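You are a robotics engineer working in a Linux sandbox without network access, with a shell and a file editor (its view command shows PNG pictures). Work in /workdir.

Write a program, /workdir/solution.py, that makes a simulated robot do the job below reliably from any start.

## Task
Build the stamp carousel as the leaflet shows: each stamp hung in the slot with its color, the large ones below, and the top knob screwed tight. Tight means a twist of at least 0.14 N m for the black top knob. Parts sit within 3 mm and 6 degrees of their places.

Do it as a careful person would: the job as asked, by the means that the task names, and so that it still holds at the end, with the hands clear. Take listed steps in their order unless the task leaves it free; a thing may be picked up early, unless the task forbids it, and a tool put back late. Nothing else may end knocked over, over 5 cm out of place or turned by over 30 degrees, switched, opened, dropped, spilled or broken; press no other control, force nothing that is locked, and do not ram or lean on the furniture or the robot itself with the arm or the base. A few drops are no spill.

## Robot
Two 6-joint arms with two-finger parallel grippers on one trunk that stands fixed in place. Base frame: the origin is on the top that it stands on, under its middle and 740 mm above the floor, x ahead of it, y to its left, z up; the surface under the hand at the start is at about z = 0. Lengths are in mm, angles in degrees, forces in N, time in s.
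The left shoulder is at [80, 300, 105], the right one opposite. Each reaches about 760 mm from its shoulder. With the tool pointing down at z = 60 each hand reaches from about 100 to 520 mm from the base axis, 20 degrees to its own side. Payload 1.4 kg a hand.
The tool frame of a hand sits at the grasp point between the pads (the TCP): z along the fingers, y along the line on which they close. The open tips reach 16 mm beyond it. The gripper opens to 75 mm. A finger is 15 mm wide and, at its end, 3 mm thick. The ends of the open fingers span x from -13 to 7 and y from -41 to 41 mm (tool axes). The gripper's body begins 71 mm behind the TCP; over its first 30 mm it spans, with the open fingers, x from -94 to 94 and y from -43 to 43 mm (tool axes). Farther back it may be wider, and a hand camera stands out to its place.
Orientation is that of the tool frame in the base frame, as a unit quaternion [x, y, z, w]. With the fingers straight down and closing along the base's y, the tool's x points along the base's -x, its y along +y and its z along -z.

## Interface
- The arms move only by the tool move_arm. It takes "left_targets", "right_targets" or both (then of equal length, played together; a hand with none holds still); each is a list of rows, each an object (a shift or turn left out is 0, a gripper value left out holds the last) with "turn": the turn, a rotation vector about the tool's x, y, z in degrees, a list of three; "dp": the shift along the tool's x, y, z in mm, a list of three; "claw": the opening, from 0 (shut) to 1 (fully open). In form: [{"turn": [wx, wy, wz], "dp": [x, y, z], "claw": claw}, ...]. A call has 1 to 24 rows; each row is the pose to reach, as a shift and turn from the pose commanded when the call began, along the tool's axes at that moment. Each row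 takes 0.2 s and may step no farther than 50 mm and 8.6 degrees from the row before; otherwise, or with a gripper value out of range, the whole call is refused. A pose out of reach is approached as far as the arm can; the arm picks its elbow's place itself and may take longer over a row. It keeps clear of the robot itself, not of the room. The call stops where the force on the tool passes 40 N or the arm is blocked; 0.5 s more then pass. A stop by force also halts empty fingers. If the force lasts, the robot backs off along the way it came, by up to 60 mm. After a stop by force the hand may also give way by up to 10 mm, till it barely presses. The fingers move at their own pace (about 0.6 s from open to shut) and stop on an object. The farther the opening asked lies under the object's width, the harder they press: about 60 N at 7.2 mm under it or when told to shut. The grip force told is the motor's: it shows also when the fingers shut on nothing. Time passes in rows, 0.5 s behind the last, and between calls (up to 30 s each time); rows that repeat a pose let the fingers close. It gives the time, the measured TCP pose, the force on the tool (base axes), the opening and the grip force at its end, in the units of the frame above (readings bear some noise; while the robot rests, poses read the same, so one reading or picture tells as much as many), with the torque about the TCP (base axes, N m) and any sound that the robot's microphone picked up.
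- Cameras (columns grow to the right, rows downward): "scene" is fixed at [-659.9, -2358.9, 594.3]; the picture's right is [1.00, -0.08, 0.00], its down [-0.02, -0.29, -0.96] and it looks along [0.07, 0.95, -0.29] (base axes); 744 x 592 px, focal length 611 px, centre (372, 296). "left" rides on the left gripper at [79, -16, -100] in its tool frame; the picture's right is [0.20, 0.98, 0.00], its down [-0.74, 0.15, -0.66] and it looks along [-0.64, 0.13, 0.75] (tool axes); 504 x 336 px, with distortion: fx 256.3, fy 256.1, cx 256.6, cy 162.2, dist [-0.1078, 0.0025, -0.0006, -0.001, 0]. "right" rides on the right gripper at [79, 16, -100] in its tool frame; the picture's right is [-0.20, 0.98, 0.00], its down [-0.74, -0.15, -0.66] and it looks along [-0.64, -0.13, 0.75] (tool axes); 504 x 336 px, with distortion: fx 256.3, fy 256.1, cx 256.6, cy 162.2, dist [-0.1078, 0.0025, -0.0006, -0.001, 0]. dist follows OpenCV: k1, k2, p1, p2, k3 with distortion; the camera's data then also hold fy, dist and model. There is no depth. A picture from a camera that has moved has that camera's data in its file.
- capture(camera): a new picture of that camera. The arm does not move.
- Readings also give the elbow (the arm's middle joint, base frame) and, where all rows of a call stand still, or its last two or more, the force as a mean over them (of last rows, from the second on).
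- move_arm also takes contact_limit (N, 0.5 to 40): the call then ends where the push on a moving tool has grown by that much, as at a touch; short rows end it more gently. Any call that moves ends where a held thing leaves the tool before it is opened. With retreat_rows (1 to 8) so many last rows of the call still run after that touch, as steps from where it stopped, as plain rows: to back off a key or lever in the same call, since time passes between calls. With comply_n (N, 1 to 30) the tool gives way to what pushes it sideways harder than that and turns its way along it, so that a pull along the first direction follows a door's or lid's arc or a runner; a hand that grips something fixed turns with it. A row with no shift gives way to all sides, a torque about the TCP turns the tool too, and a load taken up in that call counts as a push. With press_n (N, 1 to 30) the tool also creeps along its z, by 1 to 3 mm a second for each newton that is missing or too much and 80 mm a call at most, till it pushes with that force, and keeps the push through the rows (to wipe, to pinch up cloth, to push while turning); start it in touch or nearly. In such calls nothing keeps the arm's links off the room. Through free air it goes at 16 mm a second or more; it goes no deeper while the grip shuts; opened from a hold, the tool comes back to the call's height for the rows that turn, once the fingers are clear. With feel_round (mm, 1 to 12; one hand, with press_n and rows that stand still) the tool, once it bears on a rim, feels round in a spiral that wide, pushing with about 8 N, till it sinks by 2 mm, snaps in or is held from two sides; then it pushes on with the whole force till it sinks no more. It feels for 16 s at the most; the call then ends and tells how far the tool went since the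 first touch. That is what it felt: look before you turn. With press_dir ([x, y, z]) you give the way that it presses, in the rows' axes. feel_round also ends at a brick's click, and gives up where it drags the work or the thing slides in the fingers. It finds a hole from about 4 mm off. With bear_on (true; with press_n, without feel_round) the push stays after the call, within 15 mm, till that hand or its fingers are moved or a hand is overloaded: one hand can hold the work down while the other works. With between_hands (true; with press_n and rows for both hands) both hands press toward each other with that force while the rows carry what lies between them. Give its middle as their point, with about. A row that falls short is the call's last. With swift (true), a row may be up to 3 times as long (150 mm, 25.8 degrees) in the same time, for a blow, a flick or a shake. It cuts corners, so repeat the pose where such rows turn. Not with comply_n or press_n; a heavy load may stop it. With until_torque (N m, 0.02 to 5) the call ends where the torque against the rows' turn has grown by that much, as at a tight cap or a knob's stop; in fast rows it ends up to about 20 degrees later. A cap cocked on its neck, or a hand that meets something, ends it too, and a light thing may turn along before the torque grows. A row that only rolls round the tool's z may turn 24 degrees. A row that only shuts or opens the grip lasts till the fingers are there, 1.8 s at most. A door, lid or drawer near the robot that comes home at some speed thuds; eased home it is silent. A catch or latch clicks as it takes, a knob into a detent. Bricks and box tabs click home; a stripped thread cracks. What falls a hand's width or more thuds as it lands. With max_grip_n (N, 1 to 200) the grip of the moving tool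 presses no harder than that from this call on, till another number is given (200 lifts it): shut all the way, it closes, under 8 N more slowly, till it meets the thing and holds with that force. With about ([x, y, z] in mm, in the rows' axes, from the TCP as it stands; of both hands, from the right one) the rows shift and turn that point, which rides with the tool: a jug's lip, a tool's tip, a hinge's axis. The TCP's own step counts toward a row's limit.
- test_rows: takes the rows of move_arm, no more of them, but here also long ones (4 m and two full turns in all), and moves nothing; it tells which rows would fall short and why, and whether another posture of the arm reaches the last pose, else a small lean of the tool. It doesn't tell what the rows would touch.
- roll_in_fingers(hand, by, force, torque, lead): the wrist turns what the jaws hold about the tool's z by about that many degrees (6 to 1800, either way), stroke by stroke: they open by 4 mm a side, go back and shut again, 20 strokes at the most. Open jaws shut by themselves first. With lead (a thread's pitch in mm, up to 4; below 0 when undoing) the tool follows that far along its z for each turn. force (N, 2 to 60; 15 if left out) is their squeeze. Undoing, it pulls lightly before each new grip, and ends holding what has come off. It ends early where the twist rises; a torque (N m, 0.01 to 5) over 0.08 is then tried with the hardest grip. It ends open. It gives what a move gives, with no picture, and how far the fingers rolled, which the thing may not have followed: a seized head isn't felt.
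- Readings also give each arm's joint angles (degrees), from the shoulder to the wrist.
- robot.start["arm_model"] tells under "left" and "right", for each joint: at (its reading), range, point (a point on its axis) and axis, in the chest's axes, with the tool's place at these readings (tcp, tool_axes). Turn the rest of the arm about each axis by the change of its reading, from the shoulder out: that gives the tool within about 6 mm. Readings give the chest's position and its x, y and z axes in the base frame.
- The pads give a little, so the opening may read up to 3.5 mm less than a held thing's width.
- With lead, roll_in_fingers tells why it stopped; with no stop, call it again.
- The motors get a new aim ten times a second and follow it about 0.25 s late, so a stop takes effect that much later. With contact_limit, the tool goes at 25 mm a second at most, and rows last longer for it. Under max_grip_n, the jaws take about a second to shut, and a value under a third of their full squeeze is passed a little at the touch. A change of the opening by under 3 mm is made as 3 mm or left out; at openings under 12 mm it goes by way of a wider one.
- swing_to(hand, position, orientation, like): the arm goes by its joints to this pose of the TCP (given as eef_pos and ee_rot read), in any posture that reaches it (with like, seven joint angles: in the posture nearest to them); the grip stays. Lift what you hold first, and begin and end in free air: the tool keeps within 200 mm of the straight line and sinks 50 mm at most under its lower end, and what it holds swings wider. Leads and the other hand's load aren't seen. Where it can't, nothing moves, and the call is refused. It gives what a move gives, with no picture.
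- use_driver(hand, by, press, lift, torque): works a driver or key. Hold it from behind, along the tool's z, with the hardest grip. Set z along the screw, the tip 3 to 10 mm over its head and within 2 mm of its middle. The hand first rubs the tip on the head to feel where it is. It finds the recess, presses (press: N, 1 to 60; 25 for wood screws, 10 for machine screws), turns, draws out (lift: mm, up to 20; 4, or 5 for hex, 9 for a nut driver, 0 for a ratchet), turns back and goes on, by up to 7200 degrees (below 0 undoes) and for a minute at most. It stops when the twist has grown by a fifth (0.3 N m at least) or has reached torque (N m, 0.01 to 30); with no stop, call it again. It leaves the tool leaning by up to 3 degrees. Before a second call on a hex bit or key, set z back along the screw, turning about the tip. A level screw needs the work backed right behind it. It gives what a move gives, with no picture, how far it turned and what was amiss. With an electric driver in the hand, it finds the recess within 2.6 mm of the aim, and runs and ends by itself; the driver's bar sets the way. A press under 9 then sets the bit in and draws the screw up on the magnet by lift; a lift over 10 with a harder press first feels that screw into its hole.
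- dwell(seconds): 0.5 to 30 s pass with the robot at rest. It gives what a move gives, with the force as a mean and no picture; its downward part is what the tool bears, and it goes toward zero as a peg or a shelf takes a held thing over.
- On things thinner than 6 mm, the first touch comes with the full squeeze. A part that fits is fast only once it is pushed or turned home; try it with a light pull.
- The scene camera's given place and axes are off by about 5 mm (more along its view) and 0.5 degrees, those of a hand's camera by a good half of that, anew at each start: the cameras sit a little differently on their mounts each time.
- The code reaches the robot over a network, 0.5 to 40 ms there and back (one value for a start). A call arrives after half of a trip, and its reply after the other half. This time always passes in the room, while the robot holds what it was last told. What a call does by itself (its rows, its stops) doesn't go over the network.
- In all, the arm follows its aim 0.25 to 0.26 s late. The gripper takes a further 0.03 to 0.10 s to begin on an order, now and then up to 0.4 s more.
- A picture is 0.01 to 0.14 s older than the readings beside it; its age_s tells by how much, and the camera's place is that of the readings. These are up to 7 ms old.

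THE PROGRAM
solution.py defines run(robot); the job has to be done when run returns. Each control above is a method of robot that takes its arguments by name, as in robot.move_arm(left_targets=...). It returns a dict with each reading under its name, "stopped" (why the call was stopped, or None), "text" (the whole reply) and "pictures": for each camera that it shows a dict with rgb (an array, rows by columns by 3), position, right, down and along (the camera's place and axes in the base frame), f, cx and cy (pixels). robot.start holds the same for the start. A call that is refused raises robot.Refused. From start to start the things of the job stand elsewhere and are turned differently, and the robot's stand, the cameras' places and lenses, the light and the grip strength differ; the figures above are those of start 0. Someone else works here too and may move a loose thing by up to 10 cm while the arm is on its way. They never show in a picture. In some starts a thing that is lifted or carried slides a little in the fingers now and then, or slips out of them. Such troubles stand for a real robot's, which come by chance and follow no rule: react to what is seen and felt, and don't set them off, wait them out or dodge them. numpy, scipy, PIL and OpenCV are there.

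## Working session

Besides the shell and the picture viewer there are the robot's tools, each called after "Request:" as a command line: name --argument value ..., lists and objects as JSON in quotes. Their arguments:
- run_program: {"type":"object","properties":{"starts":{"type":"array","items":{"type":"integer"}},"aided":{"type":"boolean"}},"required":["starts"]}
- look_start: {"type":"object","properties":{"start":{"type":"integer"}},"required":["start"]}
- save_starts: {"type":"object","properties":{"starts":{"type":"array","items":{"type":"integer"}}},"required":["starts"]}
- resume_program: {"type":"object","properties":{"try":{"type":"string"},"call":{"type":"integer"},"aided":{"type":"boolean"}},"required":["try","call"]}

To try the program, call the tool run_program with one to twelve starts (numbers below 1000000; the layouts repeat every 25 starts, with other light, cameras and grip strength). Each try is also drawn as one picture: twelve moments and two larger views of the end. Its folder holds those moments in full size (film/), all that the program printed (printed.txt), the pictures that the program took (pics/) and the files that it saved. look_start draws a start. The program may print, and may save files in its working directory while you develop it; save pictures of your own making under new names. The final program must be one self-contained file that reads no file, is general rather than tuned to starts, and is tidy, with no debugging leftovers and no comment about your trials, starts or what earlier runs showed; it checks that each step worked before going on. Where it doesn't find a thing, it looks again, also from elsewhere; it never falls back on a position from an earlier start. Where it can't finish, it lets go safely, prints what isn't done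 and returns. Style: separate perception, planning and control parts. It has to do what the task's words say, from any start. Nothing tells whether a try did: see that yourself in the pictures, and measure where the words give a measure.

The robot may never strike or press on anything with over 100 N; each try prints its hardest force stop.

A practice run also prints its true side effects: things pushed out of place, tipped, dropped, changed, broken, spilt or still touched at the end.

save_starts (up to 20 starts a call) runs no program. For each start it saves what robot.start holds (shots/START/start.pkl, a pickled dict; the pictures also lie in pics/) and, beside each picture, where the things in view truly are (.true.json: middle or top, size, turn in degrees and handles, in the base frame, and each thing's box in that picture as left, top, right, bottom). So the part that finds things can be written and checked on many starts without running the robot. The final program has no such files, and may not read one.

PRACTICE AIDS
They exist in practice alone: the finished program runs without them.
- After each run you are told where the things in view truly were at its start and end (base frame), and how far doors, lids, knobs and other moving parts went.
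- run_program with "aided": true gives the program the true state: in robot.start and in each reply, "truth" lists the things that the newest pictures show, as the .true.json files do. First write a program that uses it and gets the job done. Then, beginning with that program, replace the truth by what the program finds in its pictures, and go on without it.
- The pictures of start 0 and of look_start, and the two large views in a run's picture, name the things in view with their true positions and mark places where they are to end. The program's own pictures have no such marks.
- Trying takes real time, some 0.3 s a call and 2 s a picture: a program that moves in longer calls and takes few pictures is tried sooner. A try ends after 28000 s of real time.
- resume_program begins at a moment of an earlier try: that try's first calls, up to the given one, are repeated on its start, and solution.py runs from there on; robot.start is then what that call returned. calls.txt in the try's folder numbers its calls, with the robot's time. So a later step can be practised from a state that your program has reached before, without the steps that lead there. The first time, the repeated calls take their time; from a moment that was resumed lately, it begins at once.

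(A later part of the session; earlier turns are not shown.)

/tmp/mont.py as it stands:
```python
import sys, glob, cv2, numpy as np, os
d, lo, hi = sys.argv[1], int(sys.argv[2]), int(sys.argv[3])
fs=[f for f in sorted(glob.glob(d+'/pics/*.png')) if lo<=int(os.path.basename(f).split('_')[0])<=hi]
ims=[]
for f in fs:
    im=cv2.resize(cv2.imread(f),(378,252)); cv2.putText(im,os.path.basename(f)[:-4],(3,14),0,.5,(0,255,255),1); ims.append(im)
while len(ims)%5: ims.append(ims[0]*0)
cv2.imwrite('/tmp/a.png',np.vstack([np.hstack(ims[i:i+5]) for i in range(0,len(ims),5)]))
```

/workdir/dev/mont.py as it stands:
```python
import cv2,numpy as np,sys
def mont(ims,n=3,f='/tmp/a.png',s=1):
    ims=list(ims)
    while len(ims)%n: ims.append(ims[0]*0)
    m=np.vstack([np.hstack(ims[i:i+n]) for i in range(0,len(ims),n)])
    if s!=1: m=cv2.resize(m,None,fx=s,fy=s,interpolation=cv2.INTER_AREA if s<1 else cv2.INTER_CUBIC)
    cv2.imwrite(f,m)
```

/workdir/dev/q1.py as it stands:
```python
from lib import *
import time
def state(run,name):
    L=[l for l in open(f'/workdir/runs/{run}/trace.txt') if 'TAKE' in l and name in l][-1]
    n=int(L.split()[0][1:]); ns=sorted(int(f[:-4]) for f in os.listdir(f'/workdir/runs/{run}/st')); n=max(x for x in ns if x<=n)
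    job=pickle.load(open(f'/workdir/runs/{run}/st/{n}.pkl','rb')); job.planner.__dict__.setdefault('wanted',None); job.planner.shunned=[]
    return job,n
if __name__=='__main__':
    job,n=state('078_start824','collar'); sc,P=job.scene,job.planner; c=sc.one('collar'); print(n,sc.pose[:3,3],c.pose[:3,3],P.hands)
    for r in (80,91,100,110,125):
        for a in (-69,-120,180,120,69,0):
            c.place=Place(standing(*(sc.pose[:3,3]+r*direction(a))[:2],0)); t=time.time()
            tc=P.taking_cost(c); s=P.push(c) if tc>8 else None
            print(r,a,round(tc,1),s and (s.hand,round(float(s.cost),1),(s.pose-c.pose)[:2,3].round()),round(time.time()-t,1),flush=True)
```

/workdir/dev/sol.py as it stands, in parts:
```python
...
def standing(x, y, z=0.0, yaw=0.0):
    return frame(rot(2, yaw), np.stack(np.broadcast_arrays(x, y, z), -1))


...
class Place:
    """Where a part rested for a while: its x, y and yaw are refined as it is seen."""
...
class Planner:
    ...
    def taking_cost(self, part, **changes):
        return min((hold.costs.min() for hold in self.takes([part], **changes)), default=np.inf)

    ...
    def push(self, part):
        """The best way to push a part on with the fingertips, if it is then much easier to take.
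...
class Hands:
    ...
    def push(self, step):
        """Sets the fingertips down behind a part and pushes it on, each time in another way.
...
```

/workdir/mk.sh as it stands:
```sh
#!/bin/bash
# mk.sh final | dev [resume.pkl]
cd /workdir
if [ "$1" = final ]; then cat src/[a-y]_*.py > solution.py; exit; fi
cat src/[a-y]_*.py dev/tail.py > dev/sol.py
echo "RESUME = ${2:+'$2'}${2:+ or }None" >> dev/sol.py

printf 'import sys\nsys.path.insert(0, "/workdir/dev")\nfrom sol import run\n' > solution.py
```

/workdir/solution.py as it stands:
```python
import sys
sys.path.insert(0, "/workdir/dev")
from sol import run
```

```bash
cd /workdir && cut -c1-200 runs/093_start949/trace.txt | head -50; python3 /tmp/mont.py runs/093_start949 0 10000; ls runs/093_start949/pics | grep png | tr '\n' ' '
```

```text
[661 p0 0s] foot was [327.8 338.3   0. ]
[661 p0 0s] SEARCH collar
[668 p3 1697s]   refind collar (220, 0.7) True [10.7  7.4] -2 label 0.0 lean 0 None
[668 p3 1697s] PUSH left collar cost -1.7 tilt -30 way 0 ang 0.0 [430.  212.4   0. ]
[668 p3 1697s]   push from [360.7 252.4   0. ] lean 0.0 by [ 69.3 -40. ] axis [0. 0.] tool z [ 0.1  0.6 -0.8]
[676 p3 1748s] SEARCH collar
[687 p6 1777s]   refind collar (220, 0.7) True [20.2 -4.2] 3 label 0.0 lean 0 None
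[687 p6 1777s] TAKE left collar cost 0.4 tilt 25 way 0 ang 0.0 [429.4 220.2   0. ]
[692 p7 1789s]   seen sup 0.94 n 84 x1 [-1.1 -0.3 -0.1  0.   0.  -0.4] label 0.0
[695 p7 1795s]   width 26.9
[697 p8 1796s]   held True sup 0.97 n 62 x1 [ 0.6  0.8  1.  -0.4 -0.3 -1.5] label 0.0 
[697 p8 1796s] POST left collar cost 0.2 tilt 25 way 0 ang 0.0 [  0.   0. 188.]
[700 p9 1802s]   held True sup 0.89 n 62 x1 [-0.1  0.  -0.   0.2  0.5  0.7] label 0.0 
[702 p9 1810s]   tapped in [ -1.    0.  198.9]
[705 p9 1815s]   caught True [ -0.4   0.4 199.1]
[706 p9 1818s]   lowered [ -1.    0.2 188.5] 188.0
[707 p10 1818s]   held True sup 0.83 n 64 x1 [ 0.4  0.4 -0.6  1.3 -1.8  0.3] label 0.0 
[707 p10 1818s]   release at [ -0.5   0.2 188. ]
[709 p11 1818s]   threaded True sup 0.87 n 93 x1 [ -0.    0.5 187.2]
[710 p11 1820s] TAKE left knob cost 1.6 tilt 46 way 0 ang 0.0 [203.  303.7   0. ]
[714 p12 1828s]   seen sup 0.86 n 107 x1 [-0.9  0.3 -1.1  0.   0.   0.4] label 0.0
[717 p12 1833s]   width 28.5
[719 p13 1835s]   held True sup 0.97 n 67 x1 [ 0.   1.1  1.1  2.7 -0.9 -1.5] label 0.0 
[719 p13 1835s] POST left knob cost 0.3 tilt 43 way 0 ang 0.0 [  0.   0. 196.]
[722 p14 1842s]   held True sup 0.97 n 67 x1 [-0.2 -0.2  0.  -0.1  0.4 -1. ] label 0.0 
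[724 p14 1849s]   tapped in [ -0.5   0.5 204. ]
[727 p14 1854s]   caught True [ -0.4  -0.1 204.3]
[728 p14 1858s]   screw (np.float64(-53.8097639691334), False) [ -0.3   1.1 203.9] 0.14
[730 p14 1860s]   thread holds True [ -0.6   0.4 204.1]
[730 p14 1860s]   release at [ -0.6   0.4 204.1]
[732 p15 1861s]   threaded True sup 0.89 n 109 x1 [  0.1  -0.1 204. ]
[737 p16 1870s]   threaded True sup 0.84 n 92 x1 [ -0.5   1.3 203.4]
[739 p16 1873s]   width 28.5
[740 p16 1877s]   screw (np.float64(-78.70459738901528), False) [ -0.1   0.7 202.7] 0.13
[741 p16 1878s]   release at [ -0.1   0.2 203. ]
[744 p17 1884s]   threaded True sup 0.86 n 102 x1 [  0.    1.  203.2]
[746 p17 1887s]   width 28.5
[747 p17 1892s]   screw (np.float64(-78.70691415919526), False) [  0.4   0.5 202.7] 0.13
[748 p17 1893s]   release at [  0.2  -0.5 202.8]
[751 p18 1898s]   threaded True sup 0.83 n 94 x1 [ -0.3   1.5 203.3]
[753 p18 1902s]   width 28.5
[754 p18 1906s]   screw (np.float64(-78.62612460091822), False) [  0.2   0.2 202.7] 0.15
[755 p18 1907s]   release at [  0.1  -0.1 203. ]
[758 p19 1913s]   threaded True sup 0.87 n 108 x1 [ -0.2   0.8 202.9]
[760 p19 1916s]   width 28.5
[761 p19 1921s]   screw (np.float64(-79.4119302580094), False) [  0.    0.6 202.7] 0.17
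[762 p19 1922s]   release at [ -0.1   0.2 202.9]
[765 p20 1928s]   threaded True sup 0.87 n 97 x1 [ -0.3   1.5 202.4]
[767 p20 1931s]   width 28.5
[768 p20 1936s]   screw (np.float64(-79.05345257702648), False) [  0.5   0.3 201.6] 0.12
1006_left.png 1013_left.png 1020_left.png 1027_left.png 1034_left.png 1041_left.png 1048_left.png 1057_left.png 1065_left.png 1073_left.png 1081_left.png 1089_left.png 1097_left.png 1105_left.png 1114_left.png 1125_scene.png 845_left.png 847_left.png 849_left.png 863_left.png 865_left.png 869_left.png 874_left.png 879_left.png 882_left.png 889_left.png 891_left.png 896_left.png 902_left.png 905_left.png 915_left.png 920_left.png 927_left.png 934_left.png 941_left.png 948_left.png 956_left.png 963_left.png 970_left.png 977_left.png 984_left.png 991_left.png 998_left.png 
```

```bash
cd /workdir && python3 /tmp/mont.py runs/093_start949 845 891; grep -n "twist" runs/093_start949/trace.txt | cut -c1-160; rm -f dev/EXP; ./mk.sh final; diff solution.py /tmp/solution_086.py; python3 -m py_compile solution.py; cp solution.py /tmp/solution_094.py; rm -rf /tmp/src_094; cp -r src /tmp/src_094
```

```text
140:[933 p42 2284s]   twist 0.4 0.14
1841c1841
<         """The best way to push a part on with the fingertips, if it is then much easier to take.
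---
>         """The best way to push a toppled part on with the fingertips, if it is then much easier to take.
2351c2351
<         """Sets the fingertips down behind a part and pushes it on, each time in another way.
---
>         """Sets the fingertips down behind a toppled part and pushes it on, each time in another way.
2741c2741
<         if step.cost == np.inf or (parts[0].lying and step.part is parts[0]):
---
>         if parts[0].lying and step.part in (None, parts[0]):
```

View /tmp/a.png

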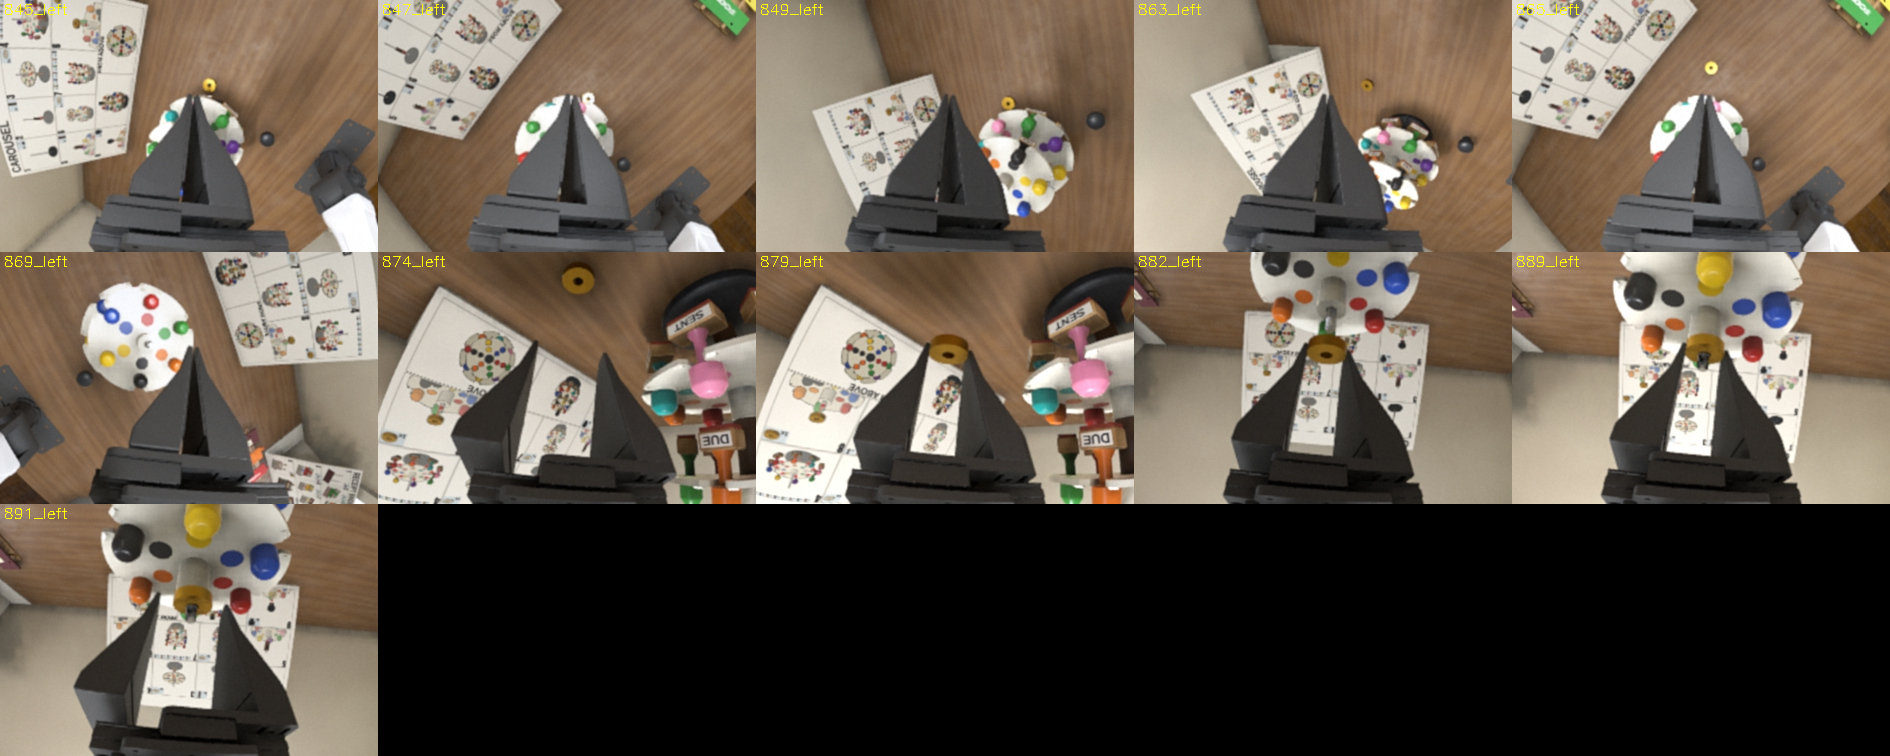

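```bash
cd /workdir/dev && cat > q2.py <<'E'
from q1 import *
job,n=state('092_start949','large wheel'); sc,P=job.scene,job.planner
cases=[('large wheel',(480,950)),('small wheel',(60,180)),('short sleeve',(70,300)),('large stamp',(30,1050)),('knob',(700,300))]
for kind,xy in cases[int(sys.argv[1])::2]:
    p=sc.one(kind); old=p.place; p.place=Place(standing(*xy,0)); t=time.time()
    tc=P.taking_cost(p); s=P.push(p)
    print(kind,xy,round(tc,1),s and (s.hand,round(float(s.cost),1),(s.pose-p.pose)[:2,3].round()),round(time.time()-t,1),flush=True); p.place=old
E
(timeout 150 python3 q2.py 0 & timeout 150 python3 q2.py 1; wait) 2>&1 | tail -20
```

```text
small wheel (60, 180) 2.6 None 0.2
large stamp (30, 1050) inf None 0.8
large wheel (480, 950) inf None 1.3
short sleeve (70, 300) inf None 9.2
knob (700, 300) inf None 1.8
```

Request:
run_program --starts '[963,964,965,966,967,968,969,970,971,972,973,974]' --aided false

```text
start 963: the program ran to its end; ended at 1762 s after 887 calls; force stops 0; side effects: none; picture: runs/094_start963/film.png
truly, at the start (base frame, mm): long wooden sleeve middle [503.0, 43.0, 33.0], turned -139.0 degrees; large stamp wheel middle [451.0, 404.0, 15.0], turned -133.0 degrees; large red stamp middle [270.0, 259.0, 32.0], turned -5.0 degrees; large blue stamp middle [166.0, 293.0, 32.0], turned 101.0 degrees; large purple stamp middle [241.0, 494.0, 32.0], turned -119.0 degrees; large teal stamp middle [458.0, 181.0, 32.0], turned 101.0 degrees; large orange stamp middle [314.0, 196.0, 32.0], turned 44.0 degrees; short wooden sleeve middle [423.0, 12.0, 23.0], turned -9.0 degrees; small stamp wheel middle [405.0, -244.0, 15.0], turned -102.0 degrees; small orange stamp middle [270.0, -135.0, 29.0], turned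 145.0 degrees; small green stamp middle [200.0, -214.0, 29.0], turned 107.0 degrees; small red stamp middle [276.0, -66.0, 29.0], turned 84.0 degrees; small blue stamp middle [136.0, 49.0, 29.0], turned -154.0 degrees; small yellow stamp middle [56.0, -56.0, 29.0], turned 7.0 degrees; brass collar middle [338.0, -108.0, 4.0], turned 112.0 degrees; binder front cover middle [465.0, -396.0, 16.0], turned 0.0 degrees
truly, at the end (base frame, mm): long wooden sleeve middle [335.0, 42.0, 51.0], turned -157.0 degrees; large stamp wheel middle [335.0, 42.0, 98.0], turned -99.0 degrees; large red stamp middle [326.0, -26.0, 75.0], turned -8.0 degrees; large blue stamp middle [377.0, -13.0, 75.0], turned 35.0 degrees; large yellow stamp middle [404.0, 32.0, 75.0], turned 82.0 degrees; large purple stamp middle [391.0, 83.0, 75.0], turned 127.0 degrees; large green stamp middle [345.0, 111.0, 75.0], turned 172.0 degrees; large pink stamp middle [294.0, 99.0, 75.0], turned -143.0 degrees; large teal stamp middle [266.0, 53.0, 75.0], turned -99.0 degrees; large orange stamp middle [279.0, 1.0, 75.0], turned -53.0 degrees; small stamp wheel middle [335.0, 42.0, 173.0], turned 149.0 degrees; small black stamp middle [291.0, 68.0, 153.0], turned -120.0 degrees; small orange stamp middle [288.0, 17.0, 153.0], turned -61.0 degrees; small green stamp middle [333.0, -9.0, 153.0], turned 0.0 degrees; small red stamp middle [379.0, 16.0, 153.0], turned 58.0 degrees; small blue stamp middle [381.0, 67.0, 153.0], turned 120.0 degrees
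The carousel is built and its knob is tight.

start 964: the program ran to its end; ended at 1990 s after 1058 calls; force stops 0; side effects: none; picture: runs/094_start964/film.png
truly, at the start (base frame, mm): long wooden sleeve middle [246.0, 126.0, 33.0], turned -109.0 degrees; large stamp wheel middle [391.0, 299.0, 15.0], turned -47.0 degrees; large red stamp middle [218.0, 245.0, 32.0], turned -170.0 degrees; large blue stamp middle [214.0, 506.0, 32.0], turned 30.0 degrees; large yellow stamp middle [165.0, 146.0, 32.0], turned -77.0 degrees; large purple stamp middle [121.0, 71.0, 32.0], turned 108.0 degrees; large green stamp middle [143.0, 318.0, 32.0], turned 53.0 degrees; large pink stamp middle [241.0, 71.0, 32.0], turned 83.0 degrees; large orange stamp middle [442.0, 127.0, 32.0], turned -86.0 degrees; short wooden sleeve middle [212.0, -263.0, 23.0], turned -20.0 degrees; small stamp wheel middle [394.0, -192.0, 15.0], turned -32.0 degrees; small orange stamp middle [207.0, -202.0, 29.0], turned 172.0 degrees; small green stamp middle [159.0, -319.0, 29.0], turned 121.0 degrees; small red stamp middle [152.0, 14.0, 29.0], turned -111.0 degrees; small blue stamp middle [518.0, 32.0, 29.0], turned -141.0 degrees; small yellow stamp middle [267.0, -296.0, 29.0], turned -171.0 degrees
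truly, at the end (base frame, mm): large stamp wheel middle [333.0, 38.0, 98.0], turned 110.0 degrees; large red stamp middle [310.0, 104.0, 75.0], turned -160.0 degrees; large blue stamp middle [270.0, 67.0, 75.0], turned -116.0 degrees; large yellow stamp middle [268.0, 14.0, 75.0], turned -70.0 degrees; large purple stamp middle [304.0, -24.0, 75.0], turned -24.0 degrees; large green stamp middle [357.0, -26.0, 75.0], turned 20.0 degrees; large pink stamp middle [396.0, 10.0, 75.0], turned 65.0 degrees; large teal stamp middle [399.0, 62.0, 75.0], turned 111.0 degrees; large orange stamp middle [362.0, 102.0, 75.0], turned 154.0 degrees; short wooden sleeve middle [334.0, 38.0, 136.0], turned 15.0 degrees; small stamp wheel middle [333.0, 39.0, 173.0], turned 8.0 degrees; small black stamp middle [384.0, 46.0, 153.0], turned 98.0 degrees; small orange stamp middle [353.0, 86.0, 153.0], turned 158.0 degrees; small green stamp middle [301.0, 79.0, 153.0], turned -143.0 degrees; small red stamp middle [282.0, 32.0, 153.0], turned -82.0 degrees; small blue stamp middle [314.0, -8.0, 153.0], turned -22.0 degrees
The carousel is built and its knob is tight.

start 965: the program ran to its end; ended at 1715 s after 904 calls; force stops 0; side effects: none; picture: runs/094_start965/film.png
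truly, at the start (base frame, mm): long wooden sleeve middle [428.0, 232.0, 33.0], turned -110.0 degrees; large stamp wheel middle [424.0, 383.0, 15.0], turned -69.0 degrees; large red stamp middle [423.0, 534.0, 32.0], turned 167.0 degrees; large yellow stamp middle [121.0, 129.0, 32.0], turned 168.0 degrees; large purple stamp middle [158.0, 570.0, 32.0], turned -1.0 degrees; large green stamp middle [283.0, 534.0, 32.0], turned 177.0 degrees; large pink stamp middle [237.0, 73.0, 32.0], turned 76.0 degrees; large teal stamp middle [307.0, 23.0, 32.0], turned 2.0 degrees; large orange stamp middle [470.0, 109.0, 32.0], turned -166.0 degrees; short wooden sleeve middle [484.0, 175.0, 23.0], turned 96.0 degrees; small stamp wheel middle [448.0, -123.0, 15.0], turned 84.0 degrees; small black stamp middle [90.0, -134.0, 29.0], turned 169.0 degrees; small orange stamp middle [187.0, 110.0, 29.0], turned 141.0 degrees; small green stamp middle [170.0, 165.0, 29.0], turned -3.0 degrees; small red stamp middle [388.0, 4.0, 29.0], turned -105.0 degrees; small yellow stamp middle [118.0, 11.0, 29.0], turned 21.0 degrees
truly, at the end (base frame, mm): large stamp wheel middle [334.0, 141.0, 98.0], turned -38.0 degrees; large red stamp middle [388.0, 98.0, 75.0], turned 53.0 degrees; large green stamp middle [279.0, 183.0, 75.0], turned -127.0 degrees; large pink stamp middle [266.0, 132.0, 75.0], turned -85.0 degrees; large orange stamp middle [343.0, 72.0, 75.0], turned 7.0 degrees; small stamp wheel middle [334.0, 141.0, 173.0], turned 66.0 degrees; small black stamp middle [354.0, 189.0, 153.0], turned 155.0 degrees; small orange stamp middle [305.0, 183.0, 153.0], turned -142.0 degrees; small green stamp middle [283.0, 137.0, 153.0], turned -85.0 degrees; small red stamp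 middle [313.0, 95.0, 153.0], turned -22.0 degrees; small blue stamp middle [364.0, 100.0, 153.0], turned 35.0 degrees; small yellow stamp middle [385.0, 146.0, 153.0], turned 96.0 degrees; brass collar middle [334.0, 141.0, 192.0], turned -8.0 degrees; black top knob middle [334.0, 141.0, 212.0], turned -139.0 degrees; yellow tab card middle [297.0, -382.0, 14.0], turned 0.0 degrees; green tab card middle [297.0, -296.0, 14.0], turned 0.0 degrees
The carousel is built and its knob is tight.

start 966: the program ran to its end; ended at 1896 s after 941 calls; force stops 0; side effects: none; picture: runs/094_start966/film.png
truly, at the start (base frame, mm): long wooden sleeve middle [422.0, 130.0, 33.0], turned 171.0 degrees; large stamp wheel middle [409.0, 291.0, 15.0], turned -81.0 degrees; large blue stamp middle [275.0, 475.0, 32.0], turned 84.0 degrees; large yellow stamp middle [150.0, 178.0, 32.0], turned -46.0 degrees; large purple stamp middle [220.0, 480.0, 32.0], turned -61.0 degrees; large green stamp middle [122.0, 124.0, 32.0], turned -13.0 degrees; large pink stamp middle [224.0, 285.0, 32.0], turned 130.0 degrees; large teal stamp middle [137.0, -20.0, 32.0], turned 90.0 degrees; large orange stamp middle [270.0, 399.0, 32.0], turned -53.0 degrees; short wooden sleeve middle [518.0, 91.0, 23.0], turned -111.0 degrees; small stamp wheel middle [418.0, -193.0, 15.0], turned 70.0 degrees; small orange stamp middle [369.0, -61.0, 29.0], turned -50.0 degrees; small green stamp middle [465.0, -18.0, 29.0], turned -164.0 degrees; small red stamp middle [223.0, -135.0, 29.0], turned -173.0 degrees; small yellow stamp middle [291.0, 145.0, 29.0], turned -6.0 degrees; black top knob middle [263.0, -189.0, 15.0], turned -18.0 degrees
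truly, at the end (base frame, mm): long wooden sleeve middle [335.0, 41.0, 51.0], turned 165.0 degrees; large stamp wheel middle [335.0, 40.0, 98.0], turned -108.0 degrees; large red stamp middle [313.0, -27.0, 75.0], turned -20.0 degrees; large blue stamp middle [367.0, -22.0, 75.0], turned 27.0 degrees; large yellow stamp middle [401.0, 18.0, 75.0], turned 71.0 degrees; large purple stamp middle [397.0, 72.0, 75.0], turned 116.0 degrees; large pink stamp middle [305.0, 102.0, 75.0], turned -154.0 degrees; large teal stamp middle [269.0, 63.0, 75.0], turned -108.0 degrees; large orange stamp middle [274.0, 8.0, 75.0], turned -65.0 degrees; short wooden sleeve middle [335.0, 40.0, 136.0], turned -156.0 degrees; small stamp wheel middle [334.0, 40.0, 173.0], turned -29.0 degrees; small black stamp middle [379.0, 16.0, 153.0], turned 62.0 degrees; small orange stamp middle [378.0, 67.0, 153.0], turned 121.0 degrees; small green stamp middle [333.0, 91.0, 153.0], turned -179.0 degrees; small red stamp middle [290.0, 64.0, 153.0], turned -119.0 degrees; small blue stamp middle [290.0, 14.0, 153.0], turned -58.0 degrees
Trying again: the small black stamp faces another way.
The carousel is built and its knob is tight.

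start 967: the program ran to its end; ended at 2058 s after 1024 calls; force stops 0; side effects: none; picture: runs/094_start967/film.png
truly, at the start (base frame, mm): long wooden sleeve middle [456.0, -45.0, 33.0], turned 65.0 degrees; large stamp wheel middle [384.0, 153.0, 15.0], turned -90.0 degrees; large red stamp middle [156.0, 363.0, 32.0], turned 96.0 degrees; large blue stamp middle [242.0, 276.0, 32.0], turned 24.0 degrees; large yellow stamp middle [455.0, 356.0, 32.0], turned -108.0 degrees; large purple stamp middle [189.0, 204.0, 32.0], turned 103.0 degrees; large green stamp middle [420.0, 32.0, 32.0], turned -174.0 degrees; large pink stamp middle [137.0, 9.0, 32.0], turned -162.0 degrees; large teal stamp middle [362.0, -203.0, 32.0], turned -150.0 degrees; large orange stamp middle [120.0, -62.0, 32.0], turned 81.0 degrees; short wooden sleeve middle [492.0, 4.0, 23.0], turned 19.0 degrees; small stamp wheel middle [424.0, -313.0, 15.0], turned 180.0 degrees; small black stamp middle [226.0, -366.0, 29.0], turned -178.0 degrees; small orange stamp middle [428.0, -146.0, 29.0], turned -29.0 degrees; small green stamp middle [154.0, -247.0, 29.0], turned -16.0 degrees; small red stamp middle [396.0, -422.0, 29.0], turned 154.0 degrees
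truly, at the end (base frame, mm): long wooden sleeve middle [331.0, -61.0, 51.0], turned 33.0 degrees; large stamp wheel middle [331.0, -60.0, 98.0], turned 57.0 degrees; large red stamp middle [369.0, -2.0, 75.0], turned 146.0 degrees; large blue stamp middle [317.0, 8.0, 75.0], turned -169.0 degrees; large yellow stamp middle [274.0, -21.0, 75.0], turned -122.0 degrees; large purple stamp middle [263.0, -74.0, 75.0], turned -78.0 degrees; large green stamp middle [292.0, -118.0, 75.0], turned -33.0 degrees; large pink stamp middle [346.0, -128.0, 75.0], turned 11.0 degrees; large teal stamp middle [389.0, -98.0, 75.0], turned 56.0 degrees; large orange stamp middle [399.0, -46.0, 75.0], turned 101.0 degrees; short wooden sleeve middle [331.0, -60.0, 136.0], turned -28.0 degrees; small stamp wheel middle [330.0, -60.0, 173.0], turned 148.0 degrees; small black stamp middle [286.0, -34.0, 153.0], turned -123.0 degrees; small orange stamp middle [284.0, -85.0, 153.0], turned -62.0 degrees; small green stamp middle [327.0, -111.0, 153.0], turned -2.0 degrees; small red stamp middle [373.0, -88.0, 153.0], turned 56.0 degrees
Trying again: the large green stamp faces another way.
Trying again: the small wheel is not where it was.
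Trying again: the hand would come too near the robot's body.
The carousel is built and its knob is tight.

start 968: the program ran to its end; ended at 1268 s after 526 calls; force stops 0; side effects: none; picture: runs/094_start968/film.png
truly, at the start (base frame, mm): long wooden sleeve middle [494.0, -18.0, 33.0], turned 83.0 degrees; large stamp wheel middle [446.0, 266.0, 15.0], turned -65.0 degrees; large red stamp middle [226.0, 216.0, 32.0], turned -119.0 degrees; large blue stamp middle [281.0, 469.0, 32.0], turned 15.0 degrees; large yellow stamp middle [139.0, 10.0, 32.0], turned 31.0 degrees; large purple stamp middle [447.0, 118.0, 32.0], turned -7.0 degrees; large green stamp middle [197.0, 380.0, 32.0], turned -59.0 degrees; large pink stamp middle [220.0, 128.0, 32.0], turned -105.0 degrees; large teal stamp middle [147.0, 156.0, 32.0], turned -119.0 degrees; large orange stamp middle [269.0, 373.0, 32.0], turned -60.0 degrees; short wooden sleeve middle [394.0, -92.0, 23.0], turned -11.0 degrees; small stamp wheel middle [420.0, -254.0, 15.0], turned -86.0 degrees; small black stamp middle [460.0, 31.0, 29.0], turned -150.0 degrees; small orange stamp middle [175.0, -227.0, 29.0], turned -6.0 degrees; small green stamp middle [156.0, -277.0, 29.0], turned -104.0 degrees; small red stamp middle [197.0, 45.0, 29.0], turned 30.0 degrees
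truly, at the end (base frame, mm): long wooden sleeve middle [335.0, 40.0, 51.0], turned 95.0 degrees; large stamp wheel middle [460.0, 162.0, 27.0], turned -64.0 degrees; large red stamp middle [226.0, 216.0, 32.0], turned -119.0 degrees; large yellow stamp middle [139.0, 10.0, 32.0], turned 31.0 degrees; large purple stamp middle [429.0, 76.0, 11.0], turned -25.0 degrees; large green stamp middle [197.0, 380.0, 32.0], turned -59.0 degrees; large pink stamp middle [220.0, 128.0, 32.0], turned -105.0 degrees; large teal stamp middle [147.0, 156.0, 32.0], turned -119.0 degrees; large orange stamp middle [269.0, 373.0, 32.0], turned -60.0 degrees; short wooden sleeve middle [394.0, -92.0, 23.0], turned -11.0 degrees; small stamp wheel middle [420.0, -254.0, 15.0], turned -86.0 degrees; small black stamp middle [460.0, 31.0, 29.0], turned -150.0 degrees; small orange stamp middle [175.0, -227.0, 29.0], turned -6.0 degrees; small green stamp middle [156.0, -277.0, 29.0], turned -104.0 degrees; small red stamp middle [197.0, 45.0, 29.0], turned 30.0 degrees; small blue stamp middle [334.0, -148.0, 29.0], turned 38.0 degrees
Trying again: stopped in row 5 (left hand): the held thing left the tool; the commanded pose is now the measured one.
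Trying again: the large wheel is not where it was.
Trying again: the large wheel is not where it was.
Trying again: the large wheel is not where it was.
Trying again: the large wheel is not where it was.
Trying again: the large wheel is not where it was.
Trying again: the large wheel is not where it was.
Trying again: the large wheel is not where it was.
Trying again: the large wheel is not where it was.
Trying again: the large wheel is not where it was.
Trying again: the large wheel is not where it was.
Trying again: the large wheel is not where it was.
Trying again: the large wheel is not where it was.
Trying again: the large wheel is not where it was.
Trying again: the large wheel is not where it was.
Trying again: the large wheel is not where it was.
Trying again: the large wheel is not where it was.
Trying again: the large wheel is not where it was.
Trying again: the large wheel is not where it was.
Trying again: the large wheel is not where it was.
Trying again: the large wheel is not where it was.
Trying again: the large wheel is not where it was.
Trying again: the large wheel is not where it was.
Trying again: the large wheel is not where it was.
Trying again: the large wheel is not where it was.
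Trying again: the large wheel is not where it was.
Trying again: the large wheel is not where it was.
Trying again: the large wheel is not where it was.
Trying again: the large wheel is not where it was.
Trying again: the large wheel is not where it was.
Stopping: the large wheel could not be fitted.
Not done: large wheel not fitted, small wheel not fitted, knob not fitted, large purple stamp not fitted, large green stamp not fitted, short sleeve not fitted, small blue stamp not fitted, small red stamp not fitted, small green stamp not fitted, small black stamp not fitted, collar not fitted, large pink stamp not fitted, large blue stamp not fitted, large teal stamp not fitted, large orange stamp not fitted, large red stamp not fitted, small orange stamp not fitted, small yellow stamp not fitted, large yellow stamp not fitted, knob not tight.

start 969: the program ran to its end; ended at 2162 s after 1077 calls; force stops 0; side effects: none; picture: runs/094_start969/film.png
truly, at the start (base frame, mm): long wooden sleeve middle [458.0, 78.0, 33.0], turned 61.0 degrees; large stamp wheel middle [447.0, 285.0, 15.0], turned 174.0 degrees; large red stamp middle [442.0, 149.0, 32.0], turned 136.0 degrees; large blue stamp middle [348.0, 107.0, 32.0], turned 122.0 degrees; large yellow stamp middle [266.0, -157.0, 32.0], turned -5.0 degrees; large purple stamp middle [294.0, 123.0, 32.0], turned -82.0 degrees; large green stamp middle [280.0, 276.0, 32.0], turned 40.0 degrees; large pink stamp middle [21.0, 130.0, 32.0], turned 176.0 degrees; large teal stamp middle [391.0, 48.0, 32.0], turned -133.0 degrees; large orange stamp middle [207.0, 280.0, 32.0], turned 174.0 degrees; short wooden sleeve middle [132.0, -46.0, 23.0], turned -117.0 degrees; small stamp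 wheel middle [412.0, -345.0, 15.0], turned -71.0 degrees; small black stamp middle [226.0, -316.0, 29.0], turned 120.0 degrees; small red stamp middle [453.0, -79.0, 29.0], turned 97.0 degrees; small blue stamp middle [461.0, -31.0, 29.0], turned -51.0 degrees; small yellow stamp middle [379.0, -223.0, 29.0], turned 156.0 degrees
truly, at the end (base frame, mm): large stamp wheel middle [336.0, -57.0, 98.0], turned -172.0 degrees; large red stamp middle [267.0, -67.0, 75.0], turned -83.0 degrees; large blue stamp middle [294.0, -112.0, 75.0], turned -37.0 degrees; large yellow stamp middle [344.0, -126.0, 75.0], turned 7.0 degrees; large purple stamp middle [390.0, -100.0, 75.0], turned 52.0 degrees; large green stamp middle [405.0, -49.0, 75.0], turned 96.0 degrees; large teal stamp middle [326.0, 11.0, 75.0], turned -174.0 degrees; large orange stamp middle [280.0, -15.0, 75.0], turned -128.0 degrees; short wooden sleeve middle [336.0, -57.0, 136.0], turned 148.0 degrees; small stamp wheel middle [335.0, -57.0, 173.0], turned 147.0 degrees; small black stamp middle [293.0, -29.0, 153.0], turned -122.0 degrees; small orange stamp middle [290.0, -80.0, 153.0], turned -63.0 degrees; small green stamp middle [332.0, -108.0, 153.0], turned -3.0 degrees; small red stamp middle [379.0, -86.0, 153.0], turned 57.0 degrees; small blue stamp middle [381.0, -35.0, 153.0], turned 118.0 degrees; small yellow stamp middle [338.0, -6.0, 153.0], turned 177.0 degrees
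Trying again: the small red stamp faces another way.
Trying again: the small red stamp faces another way.
The carousel is built and its knob is tight.

start 970: the program ran to its end; ended at 1790 s after 940 calls; force stops 0; side effects: none; picture: runs/094_start970/film.png
truly, at the start (base frame, mm): long wooden sleeve middle [493.0, -46.0, 33.0], turned -76.0 degrees; large stamp wheel middle [421.0, 227.0, 15.0], turned -14.0 degrees; large red stamp middle [146.0, 296.0, 32.0], turned -74.0 degrees; large blue stamp middle [362.0, 399.0, 32.0], turned -59.0 degrees; large yellow stamp middle [272.0, 303.0, 32.0], turned -138.0 degrees; large purple stamp middle [230.0, 139.0, 32.0], turned -84.0 degrees; large green stamp middle [211.0, 352.0, 32.0], turned 82.0 degrees; large pink stamp middle [376.0, 479.0, 32.0], turned -13.0 degrees; large teal stamp middle [185.0, 227.0, 32.0], turned 72.0 degrees; short wooden sleeve middle [440.0, -5.0, 23.0], turned 113.0 degrees; small stamp wheel middle [445.0, -218.0, 15.0], turned -76.0 degrees; small black stamp middle [199.0, -245.0, 29.0], turned 6.0 degrees; small orange stamp middle [157.0, 133.0, 29.0], turned 136.0 degrees; small green stamp middle [474.0, 86.0, 29.0], turned 127.0 degrees; small red stamp middle [224.0, 12.0, 29.0], turned 7.0 degrees; small yellow stamp middle [150.0, -53.0, 29.0], turned -97.0 degrees
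truly, at the end (base frame, mm): large stamp wheel middle [334.0, 41.0, 98.0], turned 56.0 degrees; large blue stamp middle [321.0, 108.0, 75.0], turned -170.0 degrees; large yellow stamp middle [278.0, 80.0, 75.0], turned -123.0 degrees; large green stamp middle [295.0, -16.0, 75.0], turned -35.0 degrees; large pink stamp middle [346.0, -28.0, 75.0], turned 10.0 degrees; large teal stamp middle [393.0, 1.0, 75.0], turned 56.0 degrees; large orange stamp middle [403.0, 53.0, 75.0], turned 100.0 degrees; small stamp wheel middle [334.0, 41.0, 173.0], turned -8.0 degrees; small black stamp middle [385.0, 33.0, 153.0], turned 82.0 degrees; small orange stamp middle [367.0, 81.0, 153.0], turned 143.0 degrees; small green stamp middle [315.0, 88.0, 153.0], turned -160.0 degrees; small red stamp middle [284.0, 49.0, 153.0], turned -98.0 degrees; small blue stamp middle [302.0, 1.0, 153.0], turned -37.0 degrees; small yellow stamp middle [353.0, -7.0, 153.0], turned 20.0 degrees; brass collar middle [334.0, 41.0, 192.0], turned 18.0 degrees; black top knob middle [335.0, 40.0, 212.0], turned 65.0 degrees
The carousel is built and its knob is tight.

start 971: the program ran to its end; ended at 1619 s after 845 calls; force stops 0; side effects: none; picture: runs/094_start971/film.png
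truly, at the start (base frame, mm): long wooden sleeve middle [162.0, 76.0, 33.0], turned -43.0 degrees; large stamp wheel middle [450.0, 75.0, 15.0], turned -70.0 degrees; large red stamp middle [484.0, -98.0, 32.0], turned -23.0 degrees; large purple stamp middle [178.0, -5.0, 32.0], turned 88.0 degrees; large green stamp middle [304.0, 100.0, 32.0], turned -96.0 degrees; large pink stamp middle [400.0, 247.0, 32.0], turned -27.0 degrees; large teal stamp middle [349.0, -260.0, 32.0], turned 98.0 degrees; large orange stamp middle [190.0, 134.0, 32.0], turned -94.0 degrees; short wooden sleeve middle [238.0, -295.0, 23.0], turned -119.0 degrees; small stamp wheel middle [515.0, -464.0, 15.0], turned -94.0 degrees; small black stamp middle [205.0, -365.0, 29.0], turned -102.0 degrees; small orange stamp middle [311.0, -362.0, 29.0], turned -6.0 degrees; small red stamp middle [477.0, -166.0, 29.0], turned 10.0 degrees; small blue stamp middle [254.0, 47.0, 29.0], turned 7.0 degrees; small yellow stamp middle [299.0, -506.0, 29.0], turned -126.0 degrees; black top knob middle [255.0, -347.0, 15.0], turned 61.0 degrees
truly, at the end (base frame, mm): long wooden sleeve middle [331.0, -159.0, 51.0], turned -78.0 degrees; large stamp wheel middle [331.0, -159.0, 98.0], turned -92.0 degrees; large red stamp middle [328.0, -228.0, 75.0], turned -2.0 degrees; large blue stamp middle [379.0, -210.0, 75.0], turned 44.0 degrees; large yellow stamp middle [400.0, -163.0, 75.0], turned 88.0 degrees; large purple stamp middle [383.0, -112.0, 75.0], turned 133.0 degrees; large green stamp middle [335.0, -90.0, 75.0], turned 178.0 degrees; large pink stamp middle [284.0, -108.0, 75.0], turned -137.0 degrees; large teal stamp middle [262.0, -157.0, 75.0], turned -93.0 degrees; large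 orange stamp middle [281.0, -206.0, 75.0], turned -46.0 degrees; short wooden sleeve middle [332.0, -159.0, 136.0], turned -109.0 degrees; small stamp wheel middle [331.0, -159.0, 173.0], turned 29.0 degrees; small black stamp middle [375.0, -135.0, 153.0], turned 118.0 degrees; small orange stamp middle [332.0, -108.0, 153.0], turned 179.0 degrees; small green stamp middle [286.0, -133.0, 153.0], turned -121.0 degrees; small red stamp middle [286.0, -184.0, 153.0], turned -60.0 degrees
Trying again: row 6 (row 6: the arm would meet the robot's body; short by 4.0 mm and 0.0 degrees).
The carousel is built and its knob is tight.

start 972: the program ran to its end; ended at 2377 s after 1239 calls; force stops 0; side effects: none; picture: runs/094_start972/film.png
truly, at the start (base frame, mm): long wooden sleeve middle [491.0, 51.0, 33.0], turned -157.0 degrees; large stamp wheel middle [450.0, 475.0, 15.0], turned -70.0 degrees; large red stamp middle [175.0, 524.0, 32.0], turned -144.0 degrees; large blue stamp middle [292.0, 466.0, 32.0], turned -36.0 degrees; large yellow stamp middle [286.0, 585.0, 32.0], turned -124.0 degrees; large purple stamp middle [217.0, 455.0, 32.0], turned -14.0 degrees; large green stamp middle [295.0, 359.0, 32.0], turned 84.0 degrees; large pink stamp middle [238.0, 526.0, 32.0], turned 14.0 degrees; large teal stamp middle [119.0, 644.0, 32.0], turned -140.0 degrees; large orange stamp middle [24.0, 443.0, 32.0], turned 106.0 degrees; small stamp wheel middle [363.0, -8.0, 15.0], turned 178.0 degrees; small black stamp middle [142.0, 171.0, 29.0], turned -150.0 degrees; small orange stamp middle [501.0, 285.0, 29.0], turned -116.0 degrees; small green stamp middle [154.0, 374.0, 29.0], turned 96.0 degrees; small blue stamp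 middle [445.0, 263.0, 29.0], turned 71.0 degrees; small yellow stamp middle [451.0, 105.0, 29.0], turned -142.0 degrees
truly, at the end (base frame, mm): long wooden sleeve middle [334.0, 240.0, 51.0], turned -145.0 degrees; large stamp wheel middle [334.0, 241.0, 98.0], turned 149.0 degrees; large red stamp middle [275.0, 276.0, 75.0], turned -119.0 degrees; large blue stamp middle [267.0, 225.0, 75.0], turned -76.0 degrees; large yellow stamp middle [300.0, 181.0, 75.0], turned -29.0 degrees; large purple stamp middle [352.0, 174.0, 75.0], turned 13.0 degrees; large green stamp middle [394.0, 207.0, 75.0], turned 59.0 degrees; large pink stamp middle [403.0, 260.0, 75.0], turned 107.0 degrees; large orange stamp middle [318.0, 308.0, 75.0], turned -166.0 degrees; short wooden sleeve middle [334.0, 241.0, 136.0], turned 97.0 degrees; small stamp wheel middle [333.0, 241.0, 173.0], turned 137.0 degrees; small black stamp middle [295.0, 277.0, 153.0], turned -133.0 degrees; small orange stamp middle [284.0, 226.0, 153.0], turned -74.0 degrees; small green stamp middle [322.0, 191.0, 153.0], turned -13.0 degrees; small red stamp middle [371.0, 206.0, 153.0], turned 46.0 degrees; small blue stamp middle [382.0, 256.0, 153.0], turned 107.0 degrees
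Trying again: the large orange stamp is not where it was.
Trying again: no hand can look there.
Trying again: no hand can look there.
Trying again: no hand can look there.
Trying again: the large orange stamp is not where it was.
Trying again: row 3 (row 3: the arm would meet the robot's body; short by 3.0 mm and 1.0 degrees).
Trying again: the fingers did not get round the small green stamp.
Trying again: row 5 (row 5: the arm would meet the robot's body; short by 4.0 mm and 0.0 degrees).
The carousel is built and its knob is tight.

start 973: the program ran to its end; ended at 2281 s after 1125 calls; force stops 0; side effects: none; picture: runs/094_start973/film.png
truly, at the start (base frame, mm): long wooden sleeve middle [325.0, -161.0, 33.0], turned -18.0 degrees; large stamp wheel middle [457.0, 261.0, 15.0], turned -84.0 degrees; large red stamp middle [110.0, 184.0, 32.0], turned -85.0 degrees; large blue stamp middle [356.0, 117.0, 32.0], turned 155.0 degrees; large yellow stamp middle [450.0, -81.0, 32.0], turned -155.0 degrees; large purple stamp middle [414.0, 422.0, 32.0], turned 74.0 degrees; large pink stamp middle [196.0, 376.0, 32.0], turned 35.0 degrees; large teal stamp middle [142.0, 43.0, 32.0], turned 125.0 degrees; large orange stamp middle [251.0, 344.0, 32.0], turned 94.0 degrees; small stamp wheel middle [447.0, -251.0, 15.0], turned -74.0 degrees; small black stamp middle [61.0, -68.0, 29.0], turned -130.0 degrees; small orange stamp middle [247.0, -140.0, 29.0], turned -107.0 degrees; small green stamp middle [327.0, -103.0, 29.0], turned 136.0 degrees; small red stamp middle [476.0, -2.0, 29.0], turned 100.0 degrees; small blue stamp middle [446.0, 55.0, 29.0], turned -3.0 degrees; small yellow stamp middle [219.0, -272.0, 29.0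], turned -47.0 degrees
truly, at the end (base frame, mm): long wooden sleeve middle [335.0, -10.0, 51.0], turned 71.0 degrees; large stamp wheel middle [335.0, -10.0, 98.0], turned -147.0 degrees; large red stamp middle [277.0, -47.0, 75.0], turned -57.0 degrees; large blue stamp middle [320.0, -78.0, 75.0], turned -12.0 degrees; large yellow stamp middle [373.0, -68.0, 75.0], turned 32.0 degrees; large purple stamp middle [403.0, -25.0, 75.0], turned 79.0 degrees; large green stamp middle [393.0, 27.0, 75.0], turned 121.0 degrees; large pink stamp middle [350.0, 58.0, 75.0], turned 168.0 degrees; large teal stamp middle [297.0, 49.0, 75.0], turned -147.0 degrees; large orange stamp middle [267.0, 5.0, 75.0], turned -102.0 degrees; short wooden sleeve middle [335.0, -9.0, 136.0], turned -38.0 degrees; small stamp wheel middle [334.0, -10.0, 173.0], turned 2.0 degrees; small orange stamp middle [357.0, 35.0, 153.0], turned 151.0 degrees; small green stamp middle [308.0, 33.0, 153.0], turned -148.0 degrees; small red stamp middle [283.0, -13.0, 153.0], turned -89.0 degrees; small blue stamp middle [311.0, -56.0, 153.0], turned -27.0 degrees
Trying again: the large red stamp faces another way.
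Trying again: the large red stamp faces another way.
Trying again: the large red stamp faces another way.
Trying again: the large red stamp faces another way.
The carousel is built and its knob is tight.

start 974: the program ran to its end; ended at 2055 s after 1014 calls; force stops 0; side effects: none; picture: runs/094_start974/film.png
truly, at the start (base frame, mm): long wooden sleeve middle [382.0, 246.0, 33.0], turned -86.0 degrees; large stamp wheel middle [394.0, 557.0, 15.0], turned -18.0 degrees; large red stamp middle [434.0, 393.0, 32.0], turned -128.0 degrees; large blue stamp middle [229.0, 484.0, 32.0], turned -66.0 degrees; large yellow stamp middle [470.0, 324.0, 32.0], turned 176.0 degrees; large purple stamp middle [420.0, 778.0, 32.0], turned 54.0 degrees; large green stamp middle [116.0, 714.0, 32.0], turned 110.0 degrees; large pink stamp middle [104.0, 488.0, 32.0], turned -68.0 degrees; large teal stamp middle [226.0, 540.0, 32.0], turned -162.0 degrees; large orange stamp middle [226.0, 693.0, 32.0], turned 104.0 degrees; short wooden sleeve middle [231.0, 139.0, 23.0], turned 125.0 degrees; small stamp wheel middle [433.0, 64.0, 15.0], turned -20.0 degrees; small black stamp middle [253.0, 84.0, 29.0], turned -24.0 degrees; small orange stamp middle [176.0, 114.0, 29.0], turned -105.0 degrees; small red stamp middle [362.0, 199.0, 29.0], turned 129.0 degrees; small blue stamp middle [203.0, -11.0, 29.0], turned -32.0 degrees
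truly, at the end (base frame, mm): large stamp wheel middle [333.0, 341.0, 98.0], turned 113.0 degrees; large red stamp middle [306.0, 405.0, 75.0], turned -157.0 degrees; large blue stamp middle [269.0, 367.0, 75.0], turned -113.0 degrees; large yellow stamp middle [269.0, 313.0, 75.0], turned -66.0 degrees; large purple stamp middle [308.0, 277.0, 75.0], turned -23.0 degrees; large green stamp middle [360.0, 278.0, 75.0], turned 23.0 degrees; small stamp wheel middle [332.0, 341.0, 173.0], turned 169.0 degrees; small black stamp middle [282.0, 350.0, 153.0], turned -101.0 degrees; small orange stamp middle [298.0, 302.0, 153.0], turned -41.0 degrees; small green stamp middle [349.0, 291.0, 153.0], turned 19.0 degrees; small red stamp middle [382.0, 331.0, 153.0], turned 77.0 degrees; small yellow stamp middle [316.0, 389.0, 153.0], turned -159.0 degrees; brass collar middle [332.0, 341.0, 192.0], turned -95.0 degrees; black top knob middle [332.0, 341.0, 212.0], turned -127.0 degrees; carousel foot middle [332.0, 341.0, 104.0], turned -93.0 degrees; blue tab card middle [297.0, -268.0, 14.0], turned 0.0 degrees
The carousel is built and its knob is tight.
```

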